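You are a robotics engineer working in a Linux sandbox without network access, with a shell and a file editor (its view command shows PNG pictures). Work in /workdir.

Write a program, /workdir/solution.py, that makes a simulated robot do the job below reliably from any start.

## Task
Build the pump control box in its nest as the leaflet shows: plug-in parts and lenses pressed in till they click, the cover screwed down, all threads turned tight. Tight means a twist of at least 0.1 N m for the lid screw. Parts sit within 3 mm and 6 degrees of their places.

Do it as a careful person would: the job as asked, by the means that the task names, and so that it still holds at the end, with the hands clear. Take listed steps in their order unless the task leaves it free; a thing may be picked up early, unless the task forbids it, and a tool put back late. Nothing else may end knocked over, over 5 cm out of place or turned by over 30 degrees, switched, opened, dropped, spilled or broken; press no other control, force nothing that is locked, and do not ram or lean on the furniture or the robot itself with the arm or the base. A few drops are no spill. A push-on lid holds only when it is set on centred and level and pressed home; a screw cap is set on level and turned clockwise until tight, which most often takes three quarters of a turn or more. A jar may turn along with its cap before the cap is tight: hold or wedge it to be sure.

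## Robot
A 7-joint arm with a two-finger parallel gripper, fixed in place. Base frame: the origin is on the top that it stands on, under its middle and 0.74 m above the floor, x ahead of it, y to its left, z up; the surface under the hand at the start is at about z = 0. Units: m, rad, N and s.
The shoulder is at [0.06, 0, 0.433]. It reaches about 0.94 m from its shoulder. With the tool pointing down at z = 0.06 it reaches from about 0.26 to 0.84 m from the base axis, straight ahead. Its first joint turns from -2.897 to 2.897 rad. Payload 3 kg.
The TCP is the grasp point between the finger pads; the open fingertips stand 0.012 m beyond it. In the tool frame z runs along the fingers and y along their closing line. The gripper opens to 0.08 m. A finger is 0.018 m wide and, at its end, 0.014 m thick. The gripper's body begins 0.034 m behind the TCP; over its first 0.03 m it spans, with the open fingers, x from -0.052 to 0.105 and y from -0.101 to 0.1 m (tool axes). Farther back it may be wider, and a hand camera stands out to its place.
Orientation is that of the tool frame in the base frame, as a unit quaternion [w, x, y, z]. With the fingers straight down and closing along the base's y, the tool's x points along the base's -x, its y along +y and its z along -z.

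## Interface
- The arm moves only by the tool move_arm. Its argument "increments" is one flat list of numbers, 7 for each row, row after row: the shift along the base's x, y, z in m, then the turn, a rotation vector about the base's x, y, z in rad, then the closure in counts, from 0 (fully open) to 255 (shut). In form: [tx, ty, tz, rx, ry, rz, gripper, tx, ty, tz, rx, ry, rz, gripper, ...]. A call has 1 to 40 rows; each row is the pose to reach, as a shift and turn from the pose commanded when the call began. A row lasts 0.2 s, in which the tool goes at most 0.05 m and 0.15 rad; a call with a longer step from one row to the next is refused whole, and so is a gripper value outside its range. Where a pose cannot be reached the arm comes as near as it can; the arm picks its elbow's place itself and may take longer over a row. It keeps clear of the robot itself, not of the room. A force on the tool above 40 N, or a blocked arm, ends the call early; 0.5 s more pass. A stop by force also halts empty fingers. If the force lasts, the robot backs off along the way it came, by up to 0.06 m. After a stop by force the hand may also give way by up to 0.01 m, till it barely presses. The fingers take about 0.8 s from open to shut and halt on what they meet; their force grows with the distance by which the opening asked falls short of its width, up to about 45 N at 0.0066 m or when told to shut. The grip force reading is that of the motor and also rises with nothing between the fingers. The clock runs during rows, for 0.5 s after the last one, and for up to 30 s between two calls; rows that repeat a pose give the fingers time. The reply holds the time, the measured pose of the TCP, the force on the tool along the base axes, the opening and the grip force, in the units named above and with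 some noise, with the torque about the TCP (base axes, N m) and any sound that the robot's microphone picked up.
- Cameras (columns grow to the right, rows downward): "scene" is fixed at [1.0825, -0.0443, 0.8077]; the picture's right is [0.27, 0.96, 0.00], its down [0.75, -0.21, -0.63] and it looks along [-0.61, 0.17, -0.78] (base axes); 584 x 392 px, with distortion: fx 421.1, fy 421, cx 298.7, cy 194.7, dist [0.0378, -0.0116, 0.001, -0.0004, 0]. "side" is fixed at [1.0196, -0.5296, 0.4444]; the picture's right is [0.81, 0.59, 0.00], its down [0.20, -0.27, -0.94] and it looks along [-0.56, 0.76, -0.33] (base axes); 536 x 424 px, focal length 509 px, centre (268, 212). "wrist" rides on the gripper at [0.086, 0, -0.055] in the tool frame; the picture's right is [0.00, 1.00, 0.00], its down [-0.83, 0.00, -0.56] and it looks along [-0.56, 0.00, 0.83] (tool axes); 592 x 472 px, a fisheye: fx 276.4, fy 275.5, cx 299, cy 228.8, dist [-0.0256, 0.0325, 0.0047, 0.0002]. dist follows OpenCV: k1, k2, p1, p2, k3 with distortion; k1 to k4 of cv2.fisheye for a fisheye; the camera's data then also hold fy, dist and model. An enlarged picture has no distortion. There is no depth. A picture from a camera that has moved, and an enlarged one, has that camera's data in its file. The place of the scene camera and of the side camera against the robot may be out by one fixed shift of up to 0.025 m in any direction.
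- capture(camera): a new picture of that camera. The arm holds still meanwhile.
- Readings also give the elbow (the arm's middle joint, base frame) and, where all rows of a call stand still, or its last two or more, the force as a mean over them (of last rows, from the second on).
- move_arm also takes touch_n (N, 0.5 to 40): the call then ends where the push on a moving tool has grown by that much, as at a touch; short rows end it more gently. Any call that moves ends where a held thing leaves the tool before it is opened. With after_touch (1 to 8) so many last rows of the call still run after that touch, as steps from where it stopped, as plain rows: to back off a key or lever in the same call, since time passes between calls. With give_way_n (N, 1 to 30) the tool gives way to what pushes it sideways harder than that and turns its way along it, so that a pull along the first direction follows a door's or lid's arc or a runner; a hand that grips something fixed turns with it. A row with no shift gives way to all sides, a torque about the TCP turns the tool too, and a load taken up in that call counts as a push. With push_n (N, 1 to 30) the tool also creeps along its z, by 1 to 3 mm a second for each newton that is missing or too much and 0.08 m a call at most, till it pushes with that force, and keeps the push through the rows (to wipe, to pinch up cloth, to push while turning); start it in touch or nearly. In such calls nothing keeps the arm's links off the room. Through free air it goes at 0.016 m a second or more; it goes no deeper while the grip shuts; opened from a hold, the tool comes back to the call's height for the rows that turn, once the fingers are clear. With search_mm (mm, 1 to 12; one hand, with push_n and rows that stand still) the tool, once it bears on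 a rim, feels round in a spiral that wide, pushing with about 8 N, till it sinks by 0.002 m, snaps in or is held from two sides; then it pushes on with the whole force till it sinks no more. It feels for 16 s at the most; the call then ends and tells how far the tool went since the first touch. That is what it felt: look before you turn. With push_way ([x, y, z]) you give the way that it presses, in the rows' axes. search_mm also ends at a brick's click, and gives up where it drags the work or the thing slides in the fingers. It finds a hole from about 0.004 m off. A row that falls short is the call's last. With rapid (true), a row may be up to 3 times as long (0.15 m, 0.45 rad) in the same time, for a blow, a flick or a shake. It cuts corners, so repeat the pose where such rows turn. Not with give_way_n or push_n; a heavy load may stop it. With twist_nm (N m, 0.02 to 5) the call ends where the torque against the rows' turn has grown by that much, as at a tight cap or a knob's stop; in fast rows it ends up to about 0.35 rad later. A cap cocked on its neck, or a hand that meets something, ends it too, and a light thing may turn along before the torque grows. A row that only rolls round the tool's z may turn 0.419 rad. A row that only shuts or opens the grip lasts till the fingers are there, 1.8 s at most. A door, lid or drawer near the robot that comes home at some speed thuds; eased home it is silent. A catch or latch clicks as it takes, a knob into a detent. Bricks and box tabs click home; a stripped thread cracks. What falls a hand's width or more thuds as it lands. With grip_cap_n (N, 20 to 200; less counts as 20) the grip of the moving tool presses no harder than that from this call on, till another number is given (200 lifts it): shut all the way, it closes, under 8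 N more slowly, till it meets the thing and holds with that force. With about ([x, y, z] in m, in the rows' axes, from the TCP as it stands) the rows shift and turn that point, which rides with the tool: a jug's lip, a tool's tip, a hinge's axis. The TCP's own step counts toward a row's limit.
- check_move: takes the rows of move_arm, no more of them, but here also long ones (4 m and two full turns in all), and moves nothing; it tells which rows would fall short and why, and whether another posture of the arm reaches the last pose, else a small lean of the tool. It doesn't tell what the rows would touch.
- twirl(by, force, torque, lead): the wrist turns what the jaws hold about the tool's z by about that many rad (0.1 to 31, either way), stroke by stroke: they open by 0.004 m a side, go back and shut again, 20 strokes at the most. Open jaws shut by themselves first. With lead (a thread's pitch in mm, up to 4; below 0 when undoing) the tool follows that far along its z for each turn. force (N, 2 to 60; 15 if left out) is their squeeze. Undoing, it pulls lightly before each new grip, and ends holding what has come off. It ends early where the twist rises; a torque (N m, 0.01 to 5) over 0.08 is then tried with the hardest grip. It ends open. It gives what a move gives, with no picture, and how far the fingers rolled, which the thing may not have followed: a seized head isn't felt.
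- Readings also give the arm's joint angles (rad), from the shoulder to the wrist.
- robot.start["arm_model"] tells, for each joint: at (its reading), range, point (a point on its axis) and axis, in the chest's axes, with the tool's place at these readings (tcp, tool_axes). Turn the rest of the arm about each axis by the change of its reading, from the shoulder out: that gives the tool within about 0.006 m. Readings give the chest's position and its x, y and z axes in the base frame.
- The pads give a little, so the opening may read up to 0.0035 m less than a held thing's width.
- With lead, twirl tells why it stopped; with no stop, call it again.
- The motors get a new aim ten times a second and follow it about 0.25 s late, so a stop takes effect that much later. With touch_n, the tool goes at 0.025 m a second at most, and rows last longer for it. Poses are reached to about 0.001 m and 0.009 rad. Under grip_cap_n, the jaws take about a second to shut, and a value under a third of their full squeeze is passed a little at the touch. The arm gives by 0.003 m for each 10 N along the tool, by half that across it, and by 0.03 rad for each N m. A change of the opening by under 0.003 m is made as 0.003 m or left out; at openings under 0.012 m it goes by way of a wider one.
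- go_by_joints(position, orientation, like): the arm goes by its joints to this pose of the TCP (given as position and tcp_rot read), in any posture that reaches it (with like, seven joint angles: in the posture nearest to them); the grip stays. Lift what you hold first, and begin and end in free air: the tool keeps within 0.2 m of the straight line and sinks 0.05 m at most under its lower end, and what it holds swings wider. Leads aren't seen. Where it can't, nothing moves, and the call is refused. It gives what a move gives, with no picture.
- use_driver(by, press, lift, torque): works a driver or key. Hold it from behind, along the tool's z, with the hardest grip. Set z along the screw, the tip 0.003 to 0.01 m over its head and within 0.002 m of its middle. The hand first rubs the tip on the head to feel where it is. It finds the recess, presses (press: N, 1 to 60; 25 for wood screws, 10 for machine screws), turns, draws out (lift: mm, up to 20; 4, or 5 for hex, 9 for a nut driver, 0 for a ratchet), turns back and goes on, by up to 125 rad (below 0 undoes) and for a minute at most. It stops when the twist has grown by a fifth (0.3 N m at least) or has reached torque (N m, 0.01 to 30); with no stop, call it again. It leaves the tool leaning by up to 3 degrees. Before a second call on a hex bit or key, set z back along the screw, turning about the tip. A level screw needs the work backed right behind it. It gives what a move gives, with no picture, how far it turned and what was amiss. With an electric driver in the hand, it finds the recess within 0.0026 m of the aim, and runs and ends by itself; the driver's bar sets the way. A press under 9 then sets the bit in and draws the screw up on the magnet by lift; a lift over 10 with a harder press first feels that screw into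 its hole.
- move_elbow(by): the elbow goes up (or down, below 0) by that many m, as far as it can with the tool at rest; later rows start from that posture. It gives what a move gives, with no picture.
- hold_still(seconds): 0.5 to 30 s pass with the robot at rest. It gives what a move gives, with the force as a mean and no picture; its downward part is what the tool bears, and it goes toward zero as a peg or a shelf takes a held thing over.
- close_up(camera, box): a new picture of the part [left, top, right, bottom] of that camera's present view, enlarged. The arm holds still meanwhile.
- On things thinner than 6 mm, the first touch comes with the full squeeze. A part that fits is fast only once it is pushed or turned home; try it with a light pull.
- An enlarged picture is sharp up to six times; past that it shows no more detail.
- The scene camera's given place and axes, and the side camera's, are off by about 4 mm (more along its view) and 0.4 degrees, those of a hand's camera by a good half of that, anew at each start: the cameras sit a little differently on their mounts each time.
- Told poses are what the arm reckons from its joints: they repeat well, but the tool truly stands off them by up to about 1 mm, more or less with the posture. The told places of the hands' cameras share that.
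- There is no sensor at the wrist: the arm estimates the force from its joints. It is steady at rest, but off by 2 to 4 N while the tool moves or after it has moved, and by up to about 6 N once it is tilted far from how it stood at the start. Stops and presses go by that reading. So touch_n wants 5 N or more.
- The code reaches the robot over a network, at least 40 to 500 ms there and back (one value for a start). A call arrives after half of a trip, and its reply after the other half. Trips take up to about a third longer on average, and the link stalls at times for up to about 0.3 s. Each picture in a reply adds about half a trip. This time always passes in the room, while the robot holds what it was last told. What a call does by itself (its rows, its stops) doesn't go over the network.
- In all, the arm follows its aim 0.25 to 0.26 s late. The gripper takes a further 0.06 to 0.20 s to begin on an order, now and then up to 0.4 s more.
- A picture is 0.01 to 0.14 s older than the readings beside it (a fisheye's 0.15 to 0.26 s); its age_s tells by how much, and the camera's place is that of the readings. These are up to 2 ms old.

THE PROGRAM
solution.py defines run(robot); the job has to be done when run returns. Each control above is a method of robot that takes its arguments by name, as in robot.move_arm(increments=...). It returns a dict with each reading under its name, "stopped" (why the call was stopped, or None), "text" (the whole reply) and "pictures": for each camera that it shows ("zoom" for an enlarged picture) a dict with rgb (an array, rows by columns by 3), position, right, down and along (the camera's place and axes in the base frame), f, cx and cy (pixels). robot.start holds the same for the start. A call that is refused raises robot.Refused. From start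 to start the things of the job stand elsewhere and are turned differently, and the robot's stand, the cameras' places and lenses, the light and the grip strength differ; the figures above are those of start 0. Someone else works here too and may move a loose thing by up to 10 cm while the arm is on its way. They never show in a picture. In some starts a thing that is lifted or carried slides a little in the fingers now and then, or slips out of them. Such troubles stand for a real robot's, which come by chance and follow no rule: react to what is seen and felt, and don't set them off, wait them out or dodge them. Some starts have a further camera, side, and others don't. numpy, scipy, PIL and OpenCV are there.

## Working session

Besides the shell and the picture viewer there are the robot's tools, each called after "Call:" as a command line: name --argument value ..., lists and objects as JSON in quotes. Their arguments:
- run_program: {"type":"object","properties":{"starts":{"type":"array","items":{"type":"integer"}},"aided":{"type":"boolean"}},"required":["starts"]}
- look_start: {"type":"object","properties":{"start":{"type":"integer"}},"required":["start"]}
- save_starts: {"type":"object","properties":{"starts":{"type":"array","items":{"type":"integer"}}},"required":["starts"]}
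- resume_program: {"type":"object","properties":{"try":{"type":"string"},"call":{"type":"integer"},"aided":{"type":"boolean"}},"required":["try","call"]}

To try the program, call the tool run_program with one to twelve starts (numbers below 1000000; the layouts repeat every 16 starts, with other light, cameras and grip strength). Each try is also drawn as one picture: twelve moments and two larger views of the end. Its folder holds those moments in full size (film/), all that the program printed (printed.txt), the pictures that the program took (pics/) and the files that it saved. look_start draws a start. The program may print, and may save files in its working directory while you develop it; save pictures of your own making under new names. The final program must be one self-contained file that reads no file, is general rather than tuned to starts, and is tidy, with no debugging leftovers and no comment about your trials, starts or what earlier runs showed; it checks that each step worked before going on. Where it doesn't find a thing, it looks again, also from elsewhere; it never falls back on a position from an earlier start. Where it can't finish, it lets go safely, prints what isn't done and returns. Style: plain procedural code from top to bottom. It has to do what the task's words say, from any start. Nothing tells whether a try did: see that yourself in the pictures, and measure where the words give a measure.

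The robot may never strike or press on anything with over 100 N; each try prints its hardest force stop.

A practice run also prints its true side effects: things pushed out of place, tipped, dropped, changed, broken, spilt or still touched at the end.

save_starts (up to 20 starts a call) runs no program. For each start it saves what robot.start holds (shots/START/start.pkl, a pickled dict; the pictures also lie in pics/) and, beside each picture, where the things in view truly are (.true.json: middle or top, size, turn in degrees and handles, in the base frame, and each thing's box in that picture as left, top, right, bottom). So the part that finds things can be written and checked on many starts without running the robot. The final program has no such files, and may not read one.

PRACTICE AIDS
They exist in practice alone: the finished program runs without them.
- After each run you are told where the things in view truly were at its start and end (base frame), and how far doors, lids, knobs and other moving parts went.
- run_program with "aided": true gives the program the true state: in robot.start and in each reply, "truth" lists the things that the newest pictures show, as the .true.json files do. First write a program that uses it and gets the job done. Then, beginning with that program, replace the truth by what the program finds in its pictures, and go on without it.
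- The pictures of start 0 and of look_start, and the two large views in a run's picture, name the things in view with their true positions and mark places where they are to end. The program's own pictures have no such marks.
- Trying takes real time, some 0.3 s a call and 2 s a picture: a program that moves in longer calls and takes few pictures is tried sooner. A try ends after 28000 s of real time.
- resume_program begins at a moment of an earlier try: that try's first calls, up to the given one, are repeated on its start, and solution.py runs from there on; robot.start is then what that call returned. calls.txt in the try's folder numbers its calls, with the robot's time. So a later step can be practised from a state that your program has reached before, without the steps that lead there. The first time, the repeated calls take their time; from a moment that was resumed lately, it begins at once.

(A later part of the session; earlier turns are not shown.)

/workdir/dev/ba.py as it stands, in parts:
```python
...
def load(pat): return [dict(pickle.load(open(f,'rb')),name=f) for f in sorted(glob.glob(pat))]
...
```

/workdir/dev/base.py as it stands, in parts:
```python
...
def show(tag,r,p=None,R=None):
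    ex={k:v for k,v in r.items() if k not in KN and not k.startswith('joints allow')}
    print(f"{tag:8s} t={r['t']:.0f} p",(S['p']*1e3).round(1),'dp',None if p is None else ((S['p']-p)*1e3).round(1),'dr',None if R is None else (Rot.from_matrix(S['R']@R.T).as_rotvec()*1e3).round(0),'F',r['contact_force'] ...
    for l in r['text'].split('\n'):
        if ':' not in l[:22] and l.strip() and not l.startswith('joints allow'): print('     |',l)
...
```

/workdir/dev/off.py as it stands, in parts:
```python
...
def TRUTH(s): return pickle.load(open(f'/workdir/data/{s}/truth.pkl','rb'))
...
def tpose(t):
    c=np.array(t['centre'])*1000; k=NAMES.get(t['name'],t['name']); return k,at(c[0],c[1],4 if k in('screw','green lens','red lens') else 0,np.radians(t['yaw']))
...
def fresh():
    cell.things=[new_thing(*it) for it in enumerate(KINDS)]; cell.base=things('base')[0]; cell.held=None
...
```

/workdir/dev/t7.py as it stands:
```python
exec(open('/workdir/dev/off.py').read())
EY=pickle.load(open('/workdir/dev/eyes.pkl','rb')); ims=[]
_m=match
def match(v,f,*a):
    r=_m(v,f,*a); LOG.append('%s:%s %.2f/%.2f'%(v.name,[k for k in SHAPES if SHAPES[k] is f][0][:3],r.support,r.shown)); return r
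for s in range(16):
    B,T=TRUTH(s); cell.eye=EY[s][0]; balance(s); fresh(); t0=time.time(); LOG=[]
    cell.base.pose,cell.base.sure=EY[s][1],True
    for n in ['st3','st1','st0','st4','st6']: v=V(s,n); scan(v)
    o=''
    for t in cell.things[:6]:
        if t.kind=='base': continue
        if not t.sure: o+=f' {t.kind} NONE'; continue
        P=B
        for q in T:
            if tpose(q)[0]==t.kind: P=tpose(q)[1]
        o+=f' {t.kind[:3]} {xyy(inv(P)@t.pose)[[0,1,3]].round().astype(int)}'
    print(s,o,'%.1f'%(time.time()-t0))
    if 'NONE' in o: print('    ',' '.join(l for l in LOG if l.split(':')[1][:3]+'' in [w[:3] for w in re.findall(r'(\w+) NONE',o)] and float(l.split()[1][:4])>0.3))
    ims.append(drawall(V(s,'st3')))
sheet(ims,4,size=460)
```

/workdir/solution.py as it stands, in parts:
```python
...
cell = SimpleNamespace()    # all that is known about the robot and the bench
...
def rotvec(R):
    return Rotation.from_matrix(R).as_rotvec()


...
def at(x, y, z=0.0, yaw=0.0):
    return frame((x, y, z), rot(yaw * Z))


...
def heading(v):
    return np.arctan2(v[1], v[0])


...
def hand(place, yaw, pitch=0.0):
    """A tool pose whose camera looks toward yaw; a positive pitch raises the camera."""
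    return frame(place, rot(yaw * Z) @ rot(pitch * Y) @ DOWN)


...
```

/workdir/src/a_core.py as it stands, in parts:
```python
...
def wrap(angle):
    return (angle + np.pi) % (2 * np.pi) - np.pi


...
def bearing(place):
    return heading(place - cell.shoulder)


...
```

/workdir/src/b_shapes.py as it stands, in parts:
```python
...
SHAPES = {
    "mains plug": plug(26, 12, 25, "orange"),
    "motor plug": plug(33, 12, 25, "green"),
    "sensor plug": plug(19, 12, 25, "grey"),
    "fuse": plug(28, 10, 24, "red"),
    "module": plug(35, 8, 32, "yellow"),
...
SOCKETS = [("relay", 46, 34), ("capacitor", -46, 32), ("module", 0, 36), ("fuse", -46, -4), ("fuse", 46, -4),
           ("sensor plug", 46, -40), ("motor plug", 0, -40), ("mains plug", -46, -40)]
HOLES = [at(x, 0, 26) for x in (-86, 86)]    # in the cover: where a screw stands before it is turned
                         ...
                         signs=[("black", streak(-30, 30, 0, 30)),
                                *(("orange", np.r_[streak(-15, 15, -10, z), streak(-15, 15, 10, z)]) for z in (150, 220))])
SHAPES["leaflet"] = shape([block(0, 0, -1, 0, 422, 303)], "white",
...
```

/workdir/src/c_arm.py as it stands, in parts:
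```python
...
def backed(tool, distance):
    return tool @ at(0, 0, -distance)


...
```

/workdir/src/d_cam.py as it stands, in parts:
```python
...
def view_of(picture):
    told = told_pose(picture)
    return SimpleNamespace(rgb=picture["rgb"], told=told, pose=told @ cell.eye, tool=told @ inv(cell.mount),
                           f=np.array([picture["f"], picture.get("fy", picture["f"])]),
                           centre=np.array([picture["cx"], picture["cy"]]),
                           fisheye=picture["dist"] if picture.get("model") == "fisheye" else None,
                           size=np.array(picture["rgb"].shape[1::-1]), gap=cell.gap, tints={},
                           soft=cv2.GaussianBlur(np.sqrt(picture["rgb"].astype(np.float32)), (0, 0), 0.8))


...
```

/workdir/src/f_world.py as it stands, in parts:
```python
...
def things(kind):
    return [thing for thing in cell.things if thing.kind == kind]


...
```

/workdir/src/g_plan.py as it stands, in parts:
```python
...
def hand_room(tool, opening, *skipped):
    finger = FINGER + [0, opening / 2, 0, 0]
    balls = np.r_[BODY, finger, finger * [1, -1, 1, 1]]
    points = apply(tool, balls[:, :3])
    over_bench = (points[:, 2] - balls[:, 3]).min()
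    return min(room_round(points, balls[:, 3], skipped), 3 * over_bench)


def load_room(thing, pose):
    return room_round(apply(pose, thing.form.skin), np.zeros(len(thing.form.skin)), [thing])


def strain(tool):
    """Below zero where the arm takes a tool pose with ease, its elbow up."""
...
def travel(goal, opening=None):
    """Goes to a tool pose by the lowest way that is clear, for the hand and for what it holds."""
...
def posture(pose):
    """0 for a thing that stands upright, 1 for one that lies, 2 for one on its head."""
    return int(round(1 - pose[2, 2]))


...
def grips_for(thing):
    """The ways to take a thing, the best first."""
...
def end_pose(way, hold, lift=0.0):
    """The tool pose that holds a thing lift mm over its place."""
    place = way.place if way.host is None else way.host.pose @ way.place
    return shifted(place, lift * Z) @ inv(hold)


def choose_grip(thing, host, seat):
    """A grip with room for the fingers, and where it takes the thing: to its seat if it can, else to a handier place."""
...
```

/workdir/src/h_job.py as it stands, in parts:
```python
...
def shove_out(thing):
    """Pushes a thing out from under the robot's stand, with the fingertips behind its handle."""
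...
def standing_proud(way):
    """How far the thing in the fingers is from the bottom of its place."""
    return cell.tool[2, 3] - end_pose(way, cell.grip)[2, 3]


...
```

```bash
cd /workdir; sed -i 's/for z in (150, 220))\])/for z in (200, 140))])/' src/b_shapes.py; python3 dev/t7.py | cut -c1-130 | awk '{print $1, $(NF-9),$(NF-8),$(NF-7),$(NF-6),$(NF-5)}' | tr '\n' ';'
sed -i 's/tool=told @ inv(cell.mount),/tool=cell.tool,/' src/d_cam.py
cat > dev/hooks.py <<'E'


# ================================================================ development hooks
import pickle, time, sys, traceback, os
np.set_printoptions(precision=1, suppress=True, linewidth=200)
DEV = SimpleNamespace(n=0, t=0, calls=0, log=[], t0=time.time())
def P(*a): print('%4.0f c%d' % (DEV.t, DEV.calls), *a, flush=True)
def xyy(T): return np.array([*T[:3, 3], np.degrees(heading(T[:3, 0]))])
def six(T): return np.r_[T[:3, 3], np.degrees(rotvec(T[:3, :3]))]
_note = note
def note(r):
    DEV.t = r.get('t', DEV.t); DEV.calls += 1
    _note(r)
    if r.get('stopped') or r.get('heard'): P('   >>', str(r.get('stopped'))[:150], r.get('heard') or '', cell.tool[:3, 3], 'gap %.1f' % cell.gap, cell.force)
    return r
def state():
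    ix = lambda t: None if t is None else t.number
    return dict(things=[{k: v for k, v in vars(t).items() if k != 'form'} for t in getattr(cell, 'things', [])], held=ix(cell.held),
                **{k: getattr(cell, k, None) for k in ('eye', 'grey', 'grip', 'width', 'opening', 'aim', 'mount', 'tool', 'gap')})
_view_of = view_of
def view_of(p):
    v = _view_of(p); DEV.n += 1; v.n = DEV.calls - 1
    cv2.imwrite('v%03d.png' % v.n, v.rgb[:, :, ::-1])
    pickle.dump(({k: x for k, x in vars(v).items() if k not in ('soft', 'tints', 'rgb')}, state()), open('v%03d.pkl' % v.n, 'wb'))
    return v
def wrapf(name, show):
    f = globals()[name]
    def g(*a, **k):
        t = time.process_time(); r = f(*a, **k); s = show(r, *a, **k)
        if s is not None: P(name, s, '(%.1fs)' % (time.process_time() - t) if time.process_time() - t > 1.5 else '')
        return r
    globals()[name] = g
_fit = fit
def fit(views, form, pose, *a, **k):
    r = _fit(views, form, pose, *a, **k)
    who = sys._getframe(1); who = who.f_back if who.f_code.co_name == '<genexpr>' else who
    if who.f_code.co_name not in ('match', 'recheck'):
        P('   fit', who.f_code.co_name, [n for n in SHAPES if SHAPES[n] is form][0], 'v%d' % views[0].n, '%.2f/%.2f' % (r.support, r.shown), six(inv(pose) @ r.pose))
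    return r
_scan = scan
def scan(v):
    t = time.process_time(); old = {x.number: (x.sure, x.pose) for x in cell.things}; _scan(v); o = []
    for x in cell.things:
        s, p = old[x.number]
        if s and not x.sure: o.append('LOST ' + x.kind)
        elif x.sure and (not s or norm((p - x.pose)[:3, 3]) > 3): o.append(('MOVED ' if s else '') + x.kind + str(xyy(x.pose).round().astype(int)) + ('' if posture(x.pose) == 0 or x.kind == 'leaflet' else ' P%d' % posture(x.pose)))
    if o or time.process_time() - t > 3: P('scan v%d' % v.n, '; '.join(o), '(%.1fs)' % (time.process_time() - t))
wrapf('calibrate', lambda r, v: f'{len(v)} base {xyy(cell.base.pose)} eye {cell.eye[:3, 3]} {np.degrees(rotvec(cell.eye[:3, :3])).round(2).tolist()} mounts {np.array([(inv(w.tool) @ w.told)[:3, 3] for w in v[:3]]).ravel()}')
wrapf('choose_grip', lambda r, t, h, s: 'none' if r[0] is None else f'{t.kind} at {xyy(t.pose)} yaw {np.degrees(r[0].yaw):.0f} pitch {np.degrees(r[0].pitch):.0f} w {r[0].width:.0f} d {r[0].depth:.0f} open {r[0].opening:.0f} final {r[1].final} short {r[1].short}')
wrapf('press', lambda r, f, **k: f'{f} {k or ""} z {cell.tool[:3, 3]} F {cell.force}')
wrapf('feel_in', lambda r, t, w: f'proud {standing_proud(w):.1f}')
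wrapf('take', lambda r, *a: f'gap {cell.gap:.1f}')
wrapf('height_over_seat', lambda r, *a: str(r if r is None else round(r, 1)))
wrapf('screw_down', lambda r, *a: '%.1f' % r)
_build_in = build_in
def build_in(kind, host, seat):
    pickle.dump(state(), open('s%03d.pkl' % (DEV.calls - 1), 'wb')); P('====', kind, 'real %.0f' % (time.time() - DEV.t0)); _build_in(kind, host, seat)
_run = run
def run(robot):
    try: _run(robot)
    except Exception: traceback.print_exc(file=sys.stdout)
    P('END real %.0f' % (time.time() - DEV.t0))
E
cat > dev/mk.sh <<'E'
cd /workdir; cat src/*.py > /tmp/sol.py
if [ "$1" != final ]; then cat dev/hooks.py >> /tmp/sol.py; [ -n "$1" ] && cat "$1" >> /tmp/sol.py; fi
cp /tmp/sol.py solution.py; python3 -m py_compile solution.py && wc -l solution.py
E
cat > dev/t10.py <<'E'
exec(open('/workdir/dev/off.py').read())
# dry planning on the true layouts
EY=pickle.load(open('/workdir/dev/eyes.pkl','rb')); LEAF=eval(open('/workdir/dev/leaf.txt').read())
for s in map(int,sys.argv[1:]) if sys.argv[1:] else range(16):
    B,T=TRUTH(s); fresh(); cell.base.pose=B; t0=time.time()
    things('strip')[0].pose=B@at(175,35); things('driver')[0].pose=B@at(415,20); x,y,a=LEAF[s]; things('leaflet')[0].pose=B@at(x,y,0,np.radians(a))@SHAPES['leaflet'].rests[0]
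    for q in T:
        k,P=tpose(q); t=[t for t in things(k) if t.pose is None]
        if t and not any(u.pose is not None and norm((u.pose-P)[:3,3])<5 for u in things(k)): t[0].pose=P
    for t in cell.things: t.sure=True
    cell.tool=cell.aim=hand((450,200,130),0); cell.opening=cell.gap=30
    base, board, cover = (things(kind)[0] for kind in ("base", "board", "cover"))
    steps = [*(("grommet", base, at(x, -74.5, 14)) for x in (-46, 0, 46)), ("board", base, at(0, 8, 20)),
             *((kind, board, at(x, y, 2)) for kind, x, y in SOCKETS), ("cover", base, at(0, 0, 32)),
             *(("screw", cover, hole) for hole in HOLES), ("green lens", cover, at(-26, -48, 36)), ("red lens", cover, at(26, -48, 36))]
    HI=[]
    def move(*g,**k): HI.append(max(T[2,3] for T in g)); cell.tool=cell.aim=g[-1]
    def raise_elbow(): pass
    def find(t): t.sure=True
    o=[]
    for kind,host,seat in steps:
        thing = min((thing for thing in things(kind) if not thing.done), key=lambda thing: norm((thing.pose - host.pose @ seat)[:3, 3]))
        for k in range(5):
          try:
            t1=time.time(); g,w=choose_grip(thing,host,seat); dt=time.time()-t1
            if g is None:
                if kind=='cover': shove_out(thing); o.append('SHOVE(%.0fs)'%dt); continue
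                o.append(f'{kind} NONE'); break
            travel(backed(g.tool,HOVER),g.opening); cell.held,cell.grip=thing,g.hold; cell.gap=g.width; cell.opening=0
            travel(end_pose(w,g.hold,HOVER)); cell.held=None; thing.pose=end_pose(w,g.hold)@g.hold
            if not w.final or g.opening-g.width<12 or dt>2 or max(HI[-2:])>200: o.append(f'{kind}[p{np.degrees(g.pitch):.0f} w{g.width:.0f} d{g.depth} m{(g.opening-g.width-4)/2:.1f}{"" if w.final else " stage"}{" short"*(w.short>0)} h{max(HI[-2:]):.0f} {dt:.0f}s]')
            if w.final: break
          except Setback as e: o.append(f'{kind} {e}'); cell.held=None; break
        thing.done=True; thing.pose=host.pose@seat
    print(s,' '.join(o),'%.0fs'%(time.time()-t0),flush=True)
E
echo "[(-26,240,-2),(42,232,-4),(8,221,-11),(-100,213,8),(-4,243,-14),(46,289,17),(106,213,1),(28,220,1),(122,273,-5),(-48,232,9),(22,302,19),(72,296,4),(0,237,-6),(-80,240,12),(-98,230,-9),(-19,208,-3)]" > dev/leaf.txt
echo; (python3 dev/t10.py 0 1 2 3 4 5 6 7 > /tmp/a.txt 2>&1 &  python3 dev/t10.py 8 9 10 11 12 13 14 15 > /tmp/b.txt 2>&1; wait; cat /tmp/a.txt /tmp/b.txt)
```

```text
0 dri [ 416 19 -179];1 dri [ 414 18 -179];2 dri [ 416 21 -180];3 dri [ 410 20 -180];4 dri [ 408 18 -180];5 dri [ 413 22 -180];6 dri [ 409 18 -180];7 dri [ 413 18 -179];8 dri [ 415 17 -180];9 0] dri [413 20 180];10 dri [ 418 20 -179];11 0] dri [411 21 180];12 dri [ 416 23 -180];13 dri [ 412 20 -180];14 dri [ 415 18 -179];15 -1] dri [414 17 179];
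Traceback (most recent call last):
  File "/workdir/dev/t10.py", line 22, in <module>
    thing = min((thing for thing in things(kind) if not thing.done), key=lambda thing: norm((thing.pose - host.pose @ seat)[:3, 3]))
  File "/workdir/dev/t10.py", line 22, in <lambda>
    thing = min((thing for thing in things(kind) if not thing.done), key=lambda thing: norm((thing.pose - host.pose @ seat)[:3, 3]))
                                                                                             ~~~~~~~~~~~^~~~~~~~~~~~~~~~~~
TypeError: unsupported operand type(s) for -: 'NoneType' and 'float'
Traceback (most recent call last):
  File "/workdir/dev/t10.py", line 22, in <module>
    thing = min((thing for thing in things(kind) if not thing.done), key=lambda thing: norm((thing.pose - host.pose @ seat)[:3, 3]))
  File "/workdir/dev/t10.py", line 22, in <lambda>
    thing = min((thing for thing in things(kind) if not thing.done), key=lambda thing: norm((thing.pose - host.pose @ seat)[:3, 3]))
                                                                                             ~~~~~~~~~~~^~~~~~~~~~~~~~~~~~
TypeError: unsupported operand type(s) for -: 'NoneType' and 'float'
```

```bash
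cd /workdir; python3 - <<'E'
p='dev/t10.py'; s=open(p).read()
s=s.replace("    for t in cell.things: t.sure=True\n","    for t in cell.things: t.sure=True\n    for t,x in zip(things('green lens')+things('red lens')+things('screw'),(0,45,90,135)): t.pose=B@at(175+x,35,4)\n    print('missing',[t.kind for t in cell.things if t.pose is None],end=' ')\n")
s=s.replace("        thing = min((thing for thing in things(kind) if not thing.done)","        if not [t for t in things(kind) if not t.done and t.pose is not None]: continue\n        thing = min((thing for thing in things(kind) if not thing.done and thing.pose is not None)")
open(p,'w').write(s)
E
(python3 dev/t10.py 0 1 2 3 4 5 6 7 > /tmp/a.txt 2>&1 &  python3 dev/t10.py 8 9 10 11 12 13 14 15 > /tmp/b.txt 2>&1; wait; cat /tmp/a.txt /tmp/b.txt)
```

```text
missing [] 0 grommet[p0 w11 d12 m4.0 h87 0s] grommet[p10 w11 d12 m4.0 stage h73 0s] grommet[p0 w11 d12 m4.0 h87 0s] grommet[p45 w11 d12 m2.0 stage h71 0s] grommet[p0 w11 d12 m4.0 h87 0s] fuse[p0 w10 d7 m1.5 short h106 2s] fuse NONE screw[p0 w11 d3.6 m2.0 h145 0s] 7s
missing [] 1 grommet[p0 w11 d12 m4.0 h87 0s] grommet[p10 w11 d12 m4.0 stage h73 0s] grommet[p0 w11 d12 m4.0 h87 0s] grommet[p10 w11 d12 m4.0 stage h73 0s] grommet[p0 w11 d12 m4.0 h87 0s] fuse[p0 w10 d7 m1.5 short h106 1s] fuse NONE screw[p-10 w11 d3.6 m4.0 stage short h145 0s] 8s
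missing [] 2 grommet[p0 w11 d12 m4.0 h87 0s] grommet[p0 w11 d8 m4.0 h91 0s] grommet[p-20 w11 d12 m4.0 stage h72 0s] grommet[p0 w11 d12 m4.0 h87 0s] fuse[p0 w10 d7 m1.5 short h106 2s] fuse[p20 w10 d14 m4.0 stage h76 0s] screw[p0 w11 d3.6 m2.0 h145 0s] 7s
missing [] 3 grommet[p0 w11 d12 m4.0 h87 0s] grommet[p10 w11 d12 m4.0 stage h73 0s] grommet[p0 w11 d12 m4.0 h87 0s] grommet[p-20 w11 d12 m4.0 stage h72 0s] grommet[p0 w11 d12 m4.0 h87 0s] fuse[p0 w10 d7 m1.5 short h106 2s] fuse[p-20 w10 d14 m4.0 stage h76 0s] cover[p0 w37 d13 m4.0 h260 0s] screw[p0 w11 d3.6 m2.0 h145 0s] 7s
missing [] 4 grommet[p0 w11 d12 m4.0 h87 0s] grommet[p0 w11 d12 m4.0 h87 0s] grommet NONE fuse[p0 w10 d7 m1.5 short h106 2s] fuse[p-34 w10 d14 m4.0 stage h75 0s] SHOVE(1s) screw[p0 w11 d3.6 m2.0 h145 0s] 8s
missing [] 5 grommet[p0 w11 d12 m4.0 h87 0s] grommet[p0 w11 d12 m4.0 h87 0s] grommet[p0 w11 d12 m4.0 h100 0s] fuse[p-10 w28 d14 m4.0 stage h100 1s] fuse[p0 w10 d7 m1.5 short h106 2s] fuse[p34 w10 d14 m4.0 stage h80 0s] screw[p0 w11 d3.6 m2.0 h145 0s] 7s
missing [] 6 grommet[p0 w11 d12 m4.0 h87 0s] grommet[p-10 w11 d12 m4.0 stage h73 0s] grommet[p0 w11 d12 m4.0 h87 0s] grommet[p45 w11 d8 m4.0 stage h80 0s] grommet[p0 w11 d12 m4.0 h87 0s] board there is no clear way for the hand module[p0 w35 d14 m4.0 stage h85 1s] fuse[p-28 w28 d14 m4.0 stage h76 1s] fuse[p0 w10 d7 m1.5 short h106 2s] fuse[p10 w10 d14 m4.0 stage h77 0s] screw[p0 w11 d3.6 m2.0 h145 0s] 10s
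missing [] 7 grommet[p0 w11 d5 m2.0 h94 0s] grommet[p0 w11 d12 m4.0 h87 0s] grommet[p20 w11 d12 m4.0 stage h72 0s] grommet[p0 w11 d12 m4.0 h87 0s] capacitor[p-10 w28 d14 m4.0 stage h96 1s] fuse[p0 w10 d7 m1.5 short h106 1s] fuse[p-20 w28 d14 m4.0 stage h76 1s] screw[p0 w11 d3.6 m2.0 h145 0s] 7s
missing [] 8 grommet[p0 w11 d12 m4.0 h87 0s] grommet[p20 w11 d12 m4.0 stage h72 0s] grommet[p0 w11 d12 m4.0 h87 0s] grommet[p10 w11 d12 m4.0 stage h73 0s] grommet[p0 w11 d12 m4.0 h87 0s] fuse[p0 w10 d7 m1.5 short h106 2s] fuse[p-10 w10 d14 m4.0 stage h100 0s] sensor plug[p-10 w12 d7 m4.0 stage h85 0s] screw[p-10 w11 d3.6 m4.0 stage short h145 0s] 8s
missing [] 9 grommet[p0 w11 d12 m4.0 h87 0s] grommet[p0 w11 d12 m4.0 h87 0s] grommet[p-20 w11 d12 m4.0 stage h72 0s] grommet[p0 w11 d12 m4.0 h87 0s] capacitor[p20 w28 d14 m4.0 stage h95 0s] module[p0 w8 d14 m2.0 h120 0s] fuse[p0 w10 d7 m1.5 short h106 2s] fuse[p-28 w10 d14 m4.0 stage h100 0s] SHOVE(0s) SHOVE(0s) screw[p0 w11 d3.6 m2.0 h145 0s] 9s
missing [] 10 grommet[p0 w11 d12 m4.0 h87 0s] grommet[p-20 w11 d12 m4.0 stage h72 0s] grommet[p0 w11 d12 m4.0 h87 0s] grommet[p-28 w11 d12 m4.0 stage h72 0s] grommet[p0 w11 d12 m4.0 h87 0s] board there is no clear way for the hand capacitor[p20 w28 d14 m4.0 stage h180 0s] fuse[p0 w10 d7 m1.5 short h106 2s] fuse NONE screw[p0 w11 d3.6 m2.0 h145 0s] 7s
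missing [] 11 grommet[p10 w11 d12 m4.0 stage h73 0s] grommet[p0 w11 d12 m4.0 h87 0s] grommet[p20 w11 d12 m4.0 stage h72 0s] grommet[p0 w11 d12 m4.0 h87 0s] grommet[p45 w11 d12 m4.0 stage h71 0s] grommet[p0 w11 d12 m4.0 h87 0s] fuse[p0 w10 d7 m1.5 short h120 1s] fuse[p-10 w28 d14 m4.0 stage h100 0s] screw[p0 w11 d3.6 m2.0 h145 0s] 8s
missing [] 12 grommet[p0 w11 d12 m4.0 h87 0s] grommet[p10 w11 d12 m4.0 stage h73 0s] grommet[p0 w11 d12 m4.0 h87 0s] grommet[p-10 w11 d12 m4.0 stage h73 0s] grommet[p0 w11 d12 m4.0 h87 0s] fuse[p0 w10 d7 m1.5 short h106 2s] fuse NONE SHOVE(0s) screw[p0 w11 d3.6 m2.0 h145 0s] 8s
missing [] 13 grommet[p0 w11 d12 m4.0 h87 0s] grommet[p0 w11 d5 m4.0 h94 0s] grommet[p45 w11 d12 m4.0 stage h71 0s] grommet[p0 w11 d12 m4.0 h87 0s] fuse[p0 w10 d7 m1.5 short h106 1s] fuse NONE SHOVE(0s) screw[p0 w11 d3.6 m2.0 h145 0s] 7s
missing [] 14 grommet[p-10 w11 d12 m4.0 stage h73 0s] grommet[p0 w11 d12 m4.0 h87 0s] grommet[p0 w11 d12 m4.0 h100 0s] grommet[p28 w26 d12 m4.0 stage h80 0s] grommet[p0 w11 d12 m4.0 h87 0s] board NONE fuse[p28 w10 d10 m4.0 stage h220 1s] fuse[p0 w10 d7 m1.5 short h106 2s] fuse NONE motor plug[p0 w12 d14 m2.0 h120 0s] cover[p20 w37 d13 m4.0 stage h240 0s] screw[p0 w11 d3.6 m2.0 h145 0s] 11s
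missing [] 15 grommet[p10 w11 d12 m4.0 stage h73 0s] grommet[p0 w11 d12 m4.0 h87 0s] grommet[p45 w11 d12 m4.0 stage h71 0s] grommet[p0 w11 d12 m4.0 h87 0s] grommet[p28 w11 d12 m4.0 stage h72 0s] grommet[p0 w11 d12 m4.0 h87 0s] capacitor[p0 w28 d14 m2.0 h140 0s] module[p0 w35 d14 m4.0 stage h85 1s] fuse[p0 w10 d7 m1.5 short h106 2s] fuse[p-20 w10 d14 m4.0 stage h76 0s] SHOVE(0s) screw[p10 w11 d3.6 m4.0 stage short h145 0s] 9s
```

```bash
cd /workdir; cat > dev/t11.py <<'E'
src=open('/workdir/dev/t10.py').read()
src=src.replace("o.append(f'{kind} NONE'); break","why(thing); break").replace("except Setback as e: o.append(f'{kind} {e}');","except Setback as e: print(kind,e,xyy(thing.pose),xyy(cell.aim),'room',hand_room(cell.aim,20),load_room(thing,cell.aim@g.hold),'strain',strain(cell.aim));")
src=src.replace("    print(s,' '.join(o),","    print(s,")
src=src.replace("for s in map","""def why(t):
    global strain
    _s=strain; strain=lambda T:-1; gs=grips_for(t); strain=_s; L=[]
    for g in gs:
        st=max(strain(g.tool),strain(backed(g.tool,HOVER)))
        if st<0.3:
            L.append((min(hand_room(backed(g.tool,b),g.width+7,t) for b in (0,12,30,55)),min(load_room(t,backed(g.tool,b)@g.hold) for b in (20,38,55)),st,np.degrees(wrap(g.yaw-bearing(g.tool[:3,3]))),np.degrees(g.pitch),g.width,g.depth))
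    L=np.array(L); print(t.kind,xyy(t.pose),'r %.0f'%norm((t.pose[:3,3]-cell.shoulder)[:2]),len(L))
    ok=L[L[:,:2].min(1)>1.5]; print('  least strain with room',ok[np.argsort(ok[:,2])[:2]].tolist() and ok[np.argsort(ok[:,2])[:2]])
    ok=L[L[:,2]<0]; print('  most room in reach',ok[np.argsort(-ok[:,:2].min(1))[:2]])
for s in map""")
exec(src)
E
(python3 dev/t11.py 0 1 4 6 > /tmp/a.txt 2>&1 &  python3 dev/t11.py 10 12 13 14 > /tmp/b.txt 2>&1; wait; cat /tmp/a.txt /tmp/b.txt)
```

```text
missing [] fuse [860. 191.   0. -24.] r 822 215
  least strain with room [[ 17.34  30.     0.1   52.7  -34.    28.     5.  ]
 [ 17.7   30.     0.1   52.72 -34.    28.     7.  ]]
  most room in reach [[-20.79  20.32  -0.   -37.89 -34.    10.     7.  ]
 [-20.79  20.32  -0.   142.11  34.    10.     7.  ]]
0 9s
missing [] fuse [ 709. -452.    0.  -59.] r 791 312
  least strain with room [[  5.36  30.     0.04  66.01 -34.    28.     5.  ]
 [  9.57  30.     0.04  66.   -28.    28.     5.  ]]
  most room in reach [[  0.9   30.    -0.02 -24.48 -34.    10.    10.  ]
 [  0.9   30.    -0.02 155.52  34.    10.    10.  ]]
1 11s
missing [] grommet [171. 149.   0. -26.] r 186 216
  least strain with room []
  most room in reach [[ -6.37  30.    -0.03 -77.84  56.    11.01   5.  ]
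 [-11.68  30.    -0.83  10.63  56.    26.     5.  ]]
4 12s
missing [] board there is no clear way for the hand [209. 278.   0.   8.] [ 209.56  274.04   81.   -172.  ] room 30.0 8.0 strain -0.25998642998208765
6 10s
missing [] board there is no clear way for the hand [212. 276.   0.   8.] [212.56 272.04  81.     8.  ] room 30.0 8.005100726694394 strain -0.2587366424675565
fuse [870. 184.   0. -24.] r 831 196
  least strain with room [[ 24.34  30.     0.14  53.33 -34.    28.     5.  ]
 [ 24.7   30.     0.14  53.35 -34.    28.     7.  ]]
  most room in reach []
10 9s
missing [] fuse [864. 174.   0.  -7.] r 823 255
  least strain with room [[  16.09   30.      0.22 -109.07   28.     28.      5.  ]
 [  30.     30.      0.22   70.93  -28.     28.      5.  ]]
  most room in reach [[-11.96  30.    -0.06 160.55  34.    10.     5.  ]
 [-11.96  30.    -0.06 -19.45 -34.    10.     5.  ]]
12 11s
missing [] fuse [878. 187.   0.   8.] r 839 200
  least strain with room []
  most room in reach [[ -8.58  30.    -0.    -4.94 -34.    10.     5.  ]
 [ -8.58  30.    -0.   175.06  34.    10.     5.  ]]
13 9s
missing [] board [245. 140.   0. -43.] r 232 272
  least strain with room [[ 2.92 21.08 -0.79  9.79 45.   28.   10.  ]
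 [ 3.9  21.08 -0.78  9.96 45.   28.   10.  ]]
  most room in reach [[  17.23   21.72   -0.09 -170.21  -20.     28.     10.  ]
 [  17.23   21.72   -0.28    9.79   20.     28.     10.  ]]
fuse [ 711. -419.    0.  -35.] r 774 364
  least strain with room [[ 11.86  23.33   0.07  87.89 -10.    28.     5.  ]
 [ 10.96  23.33   0.07  87.87 -10.    28.     7.  ]]
  most room in reach [[-17.89  19.84  -0.08 177.76  10.    10.     5.  ]
 [-17.89  19.84  -0.08  -2.24 -10.    10.     5.  ]]
14 18s
```

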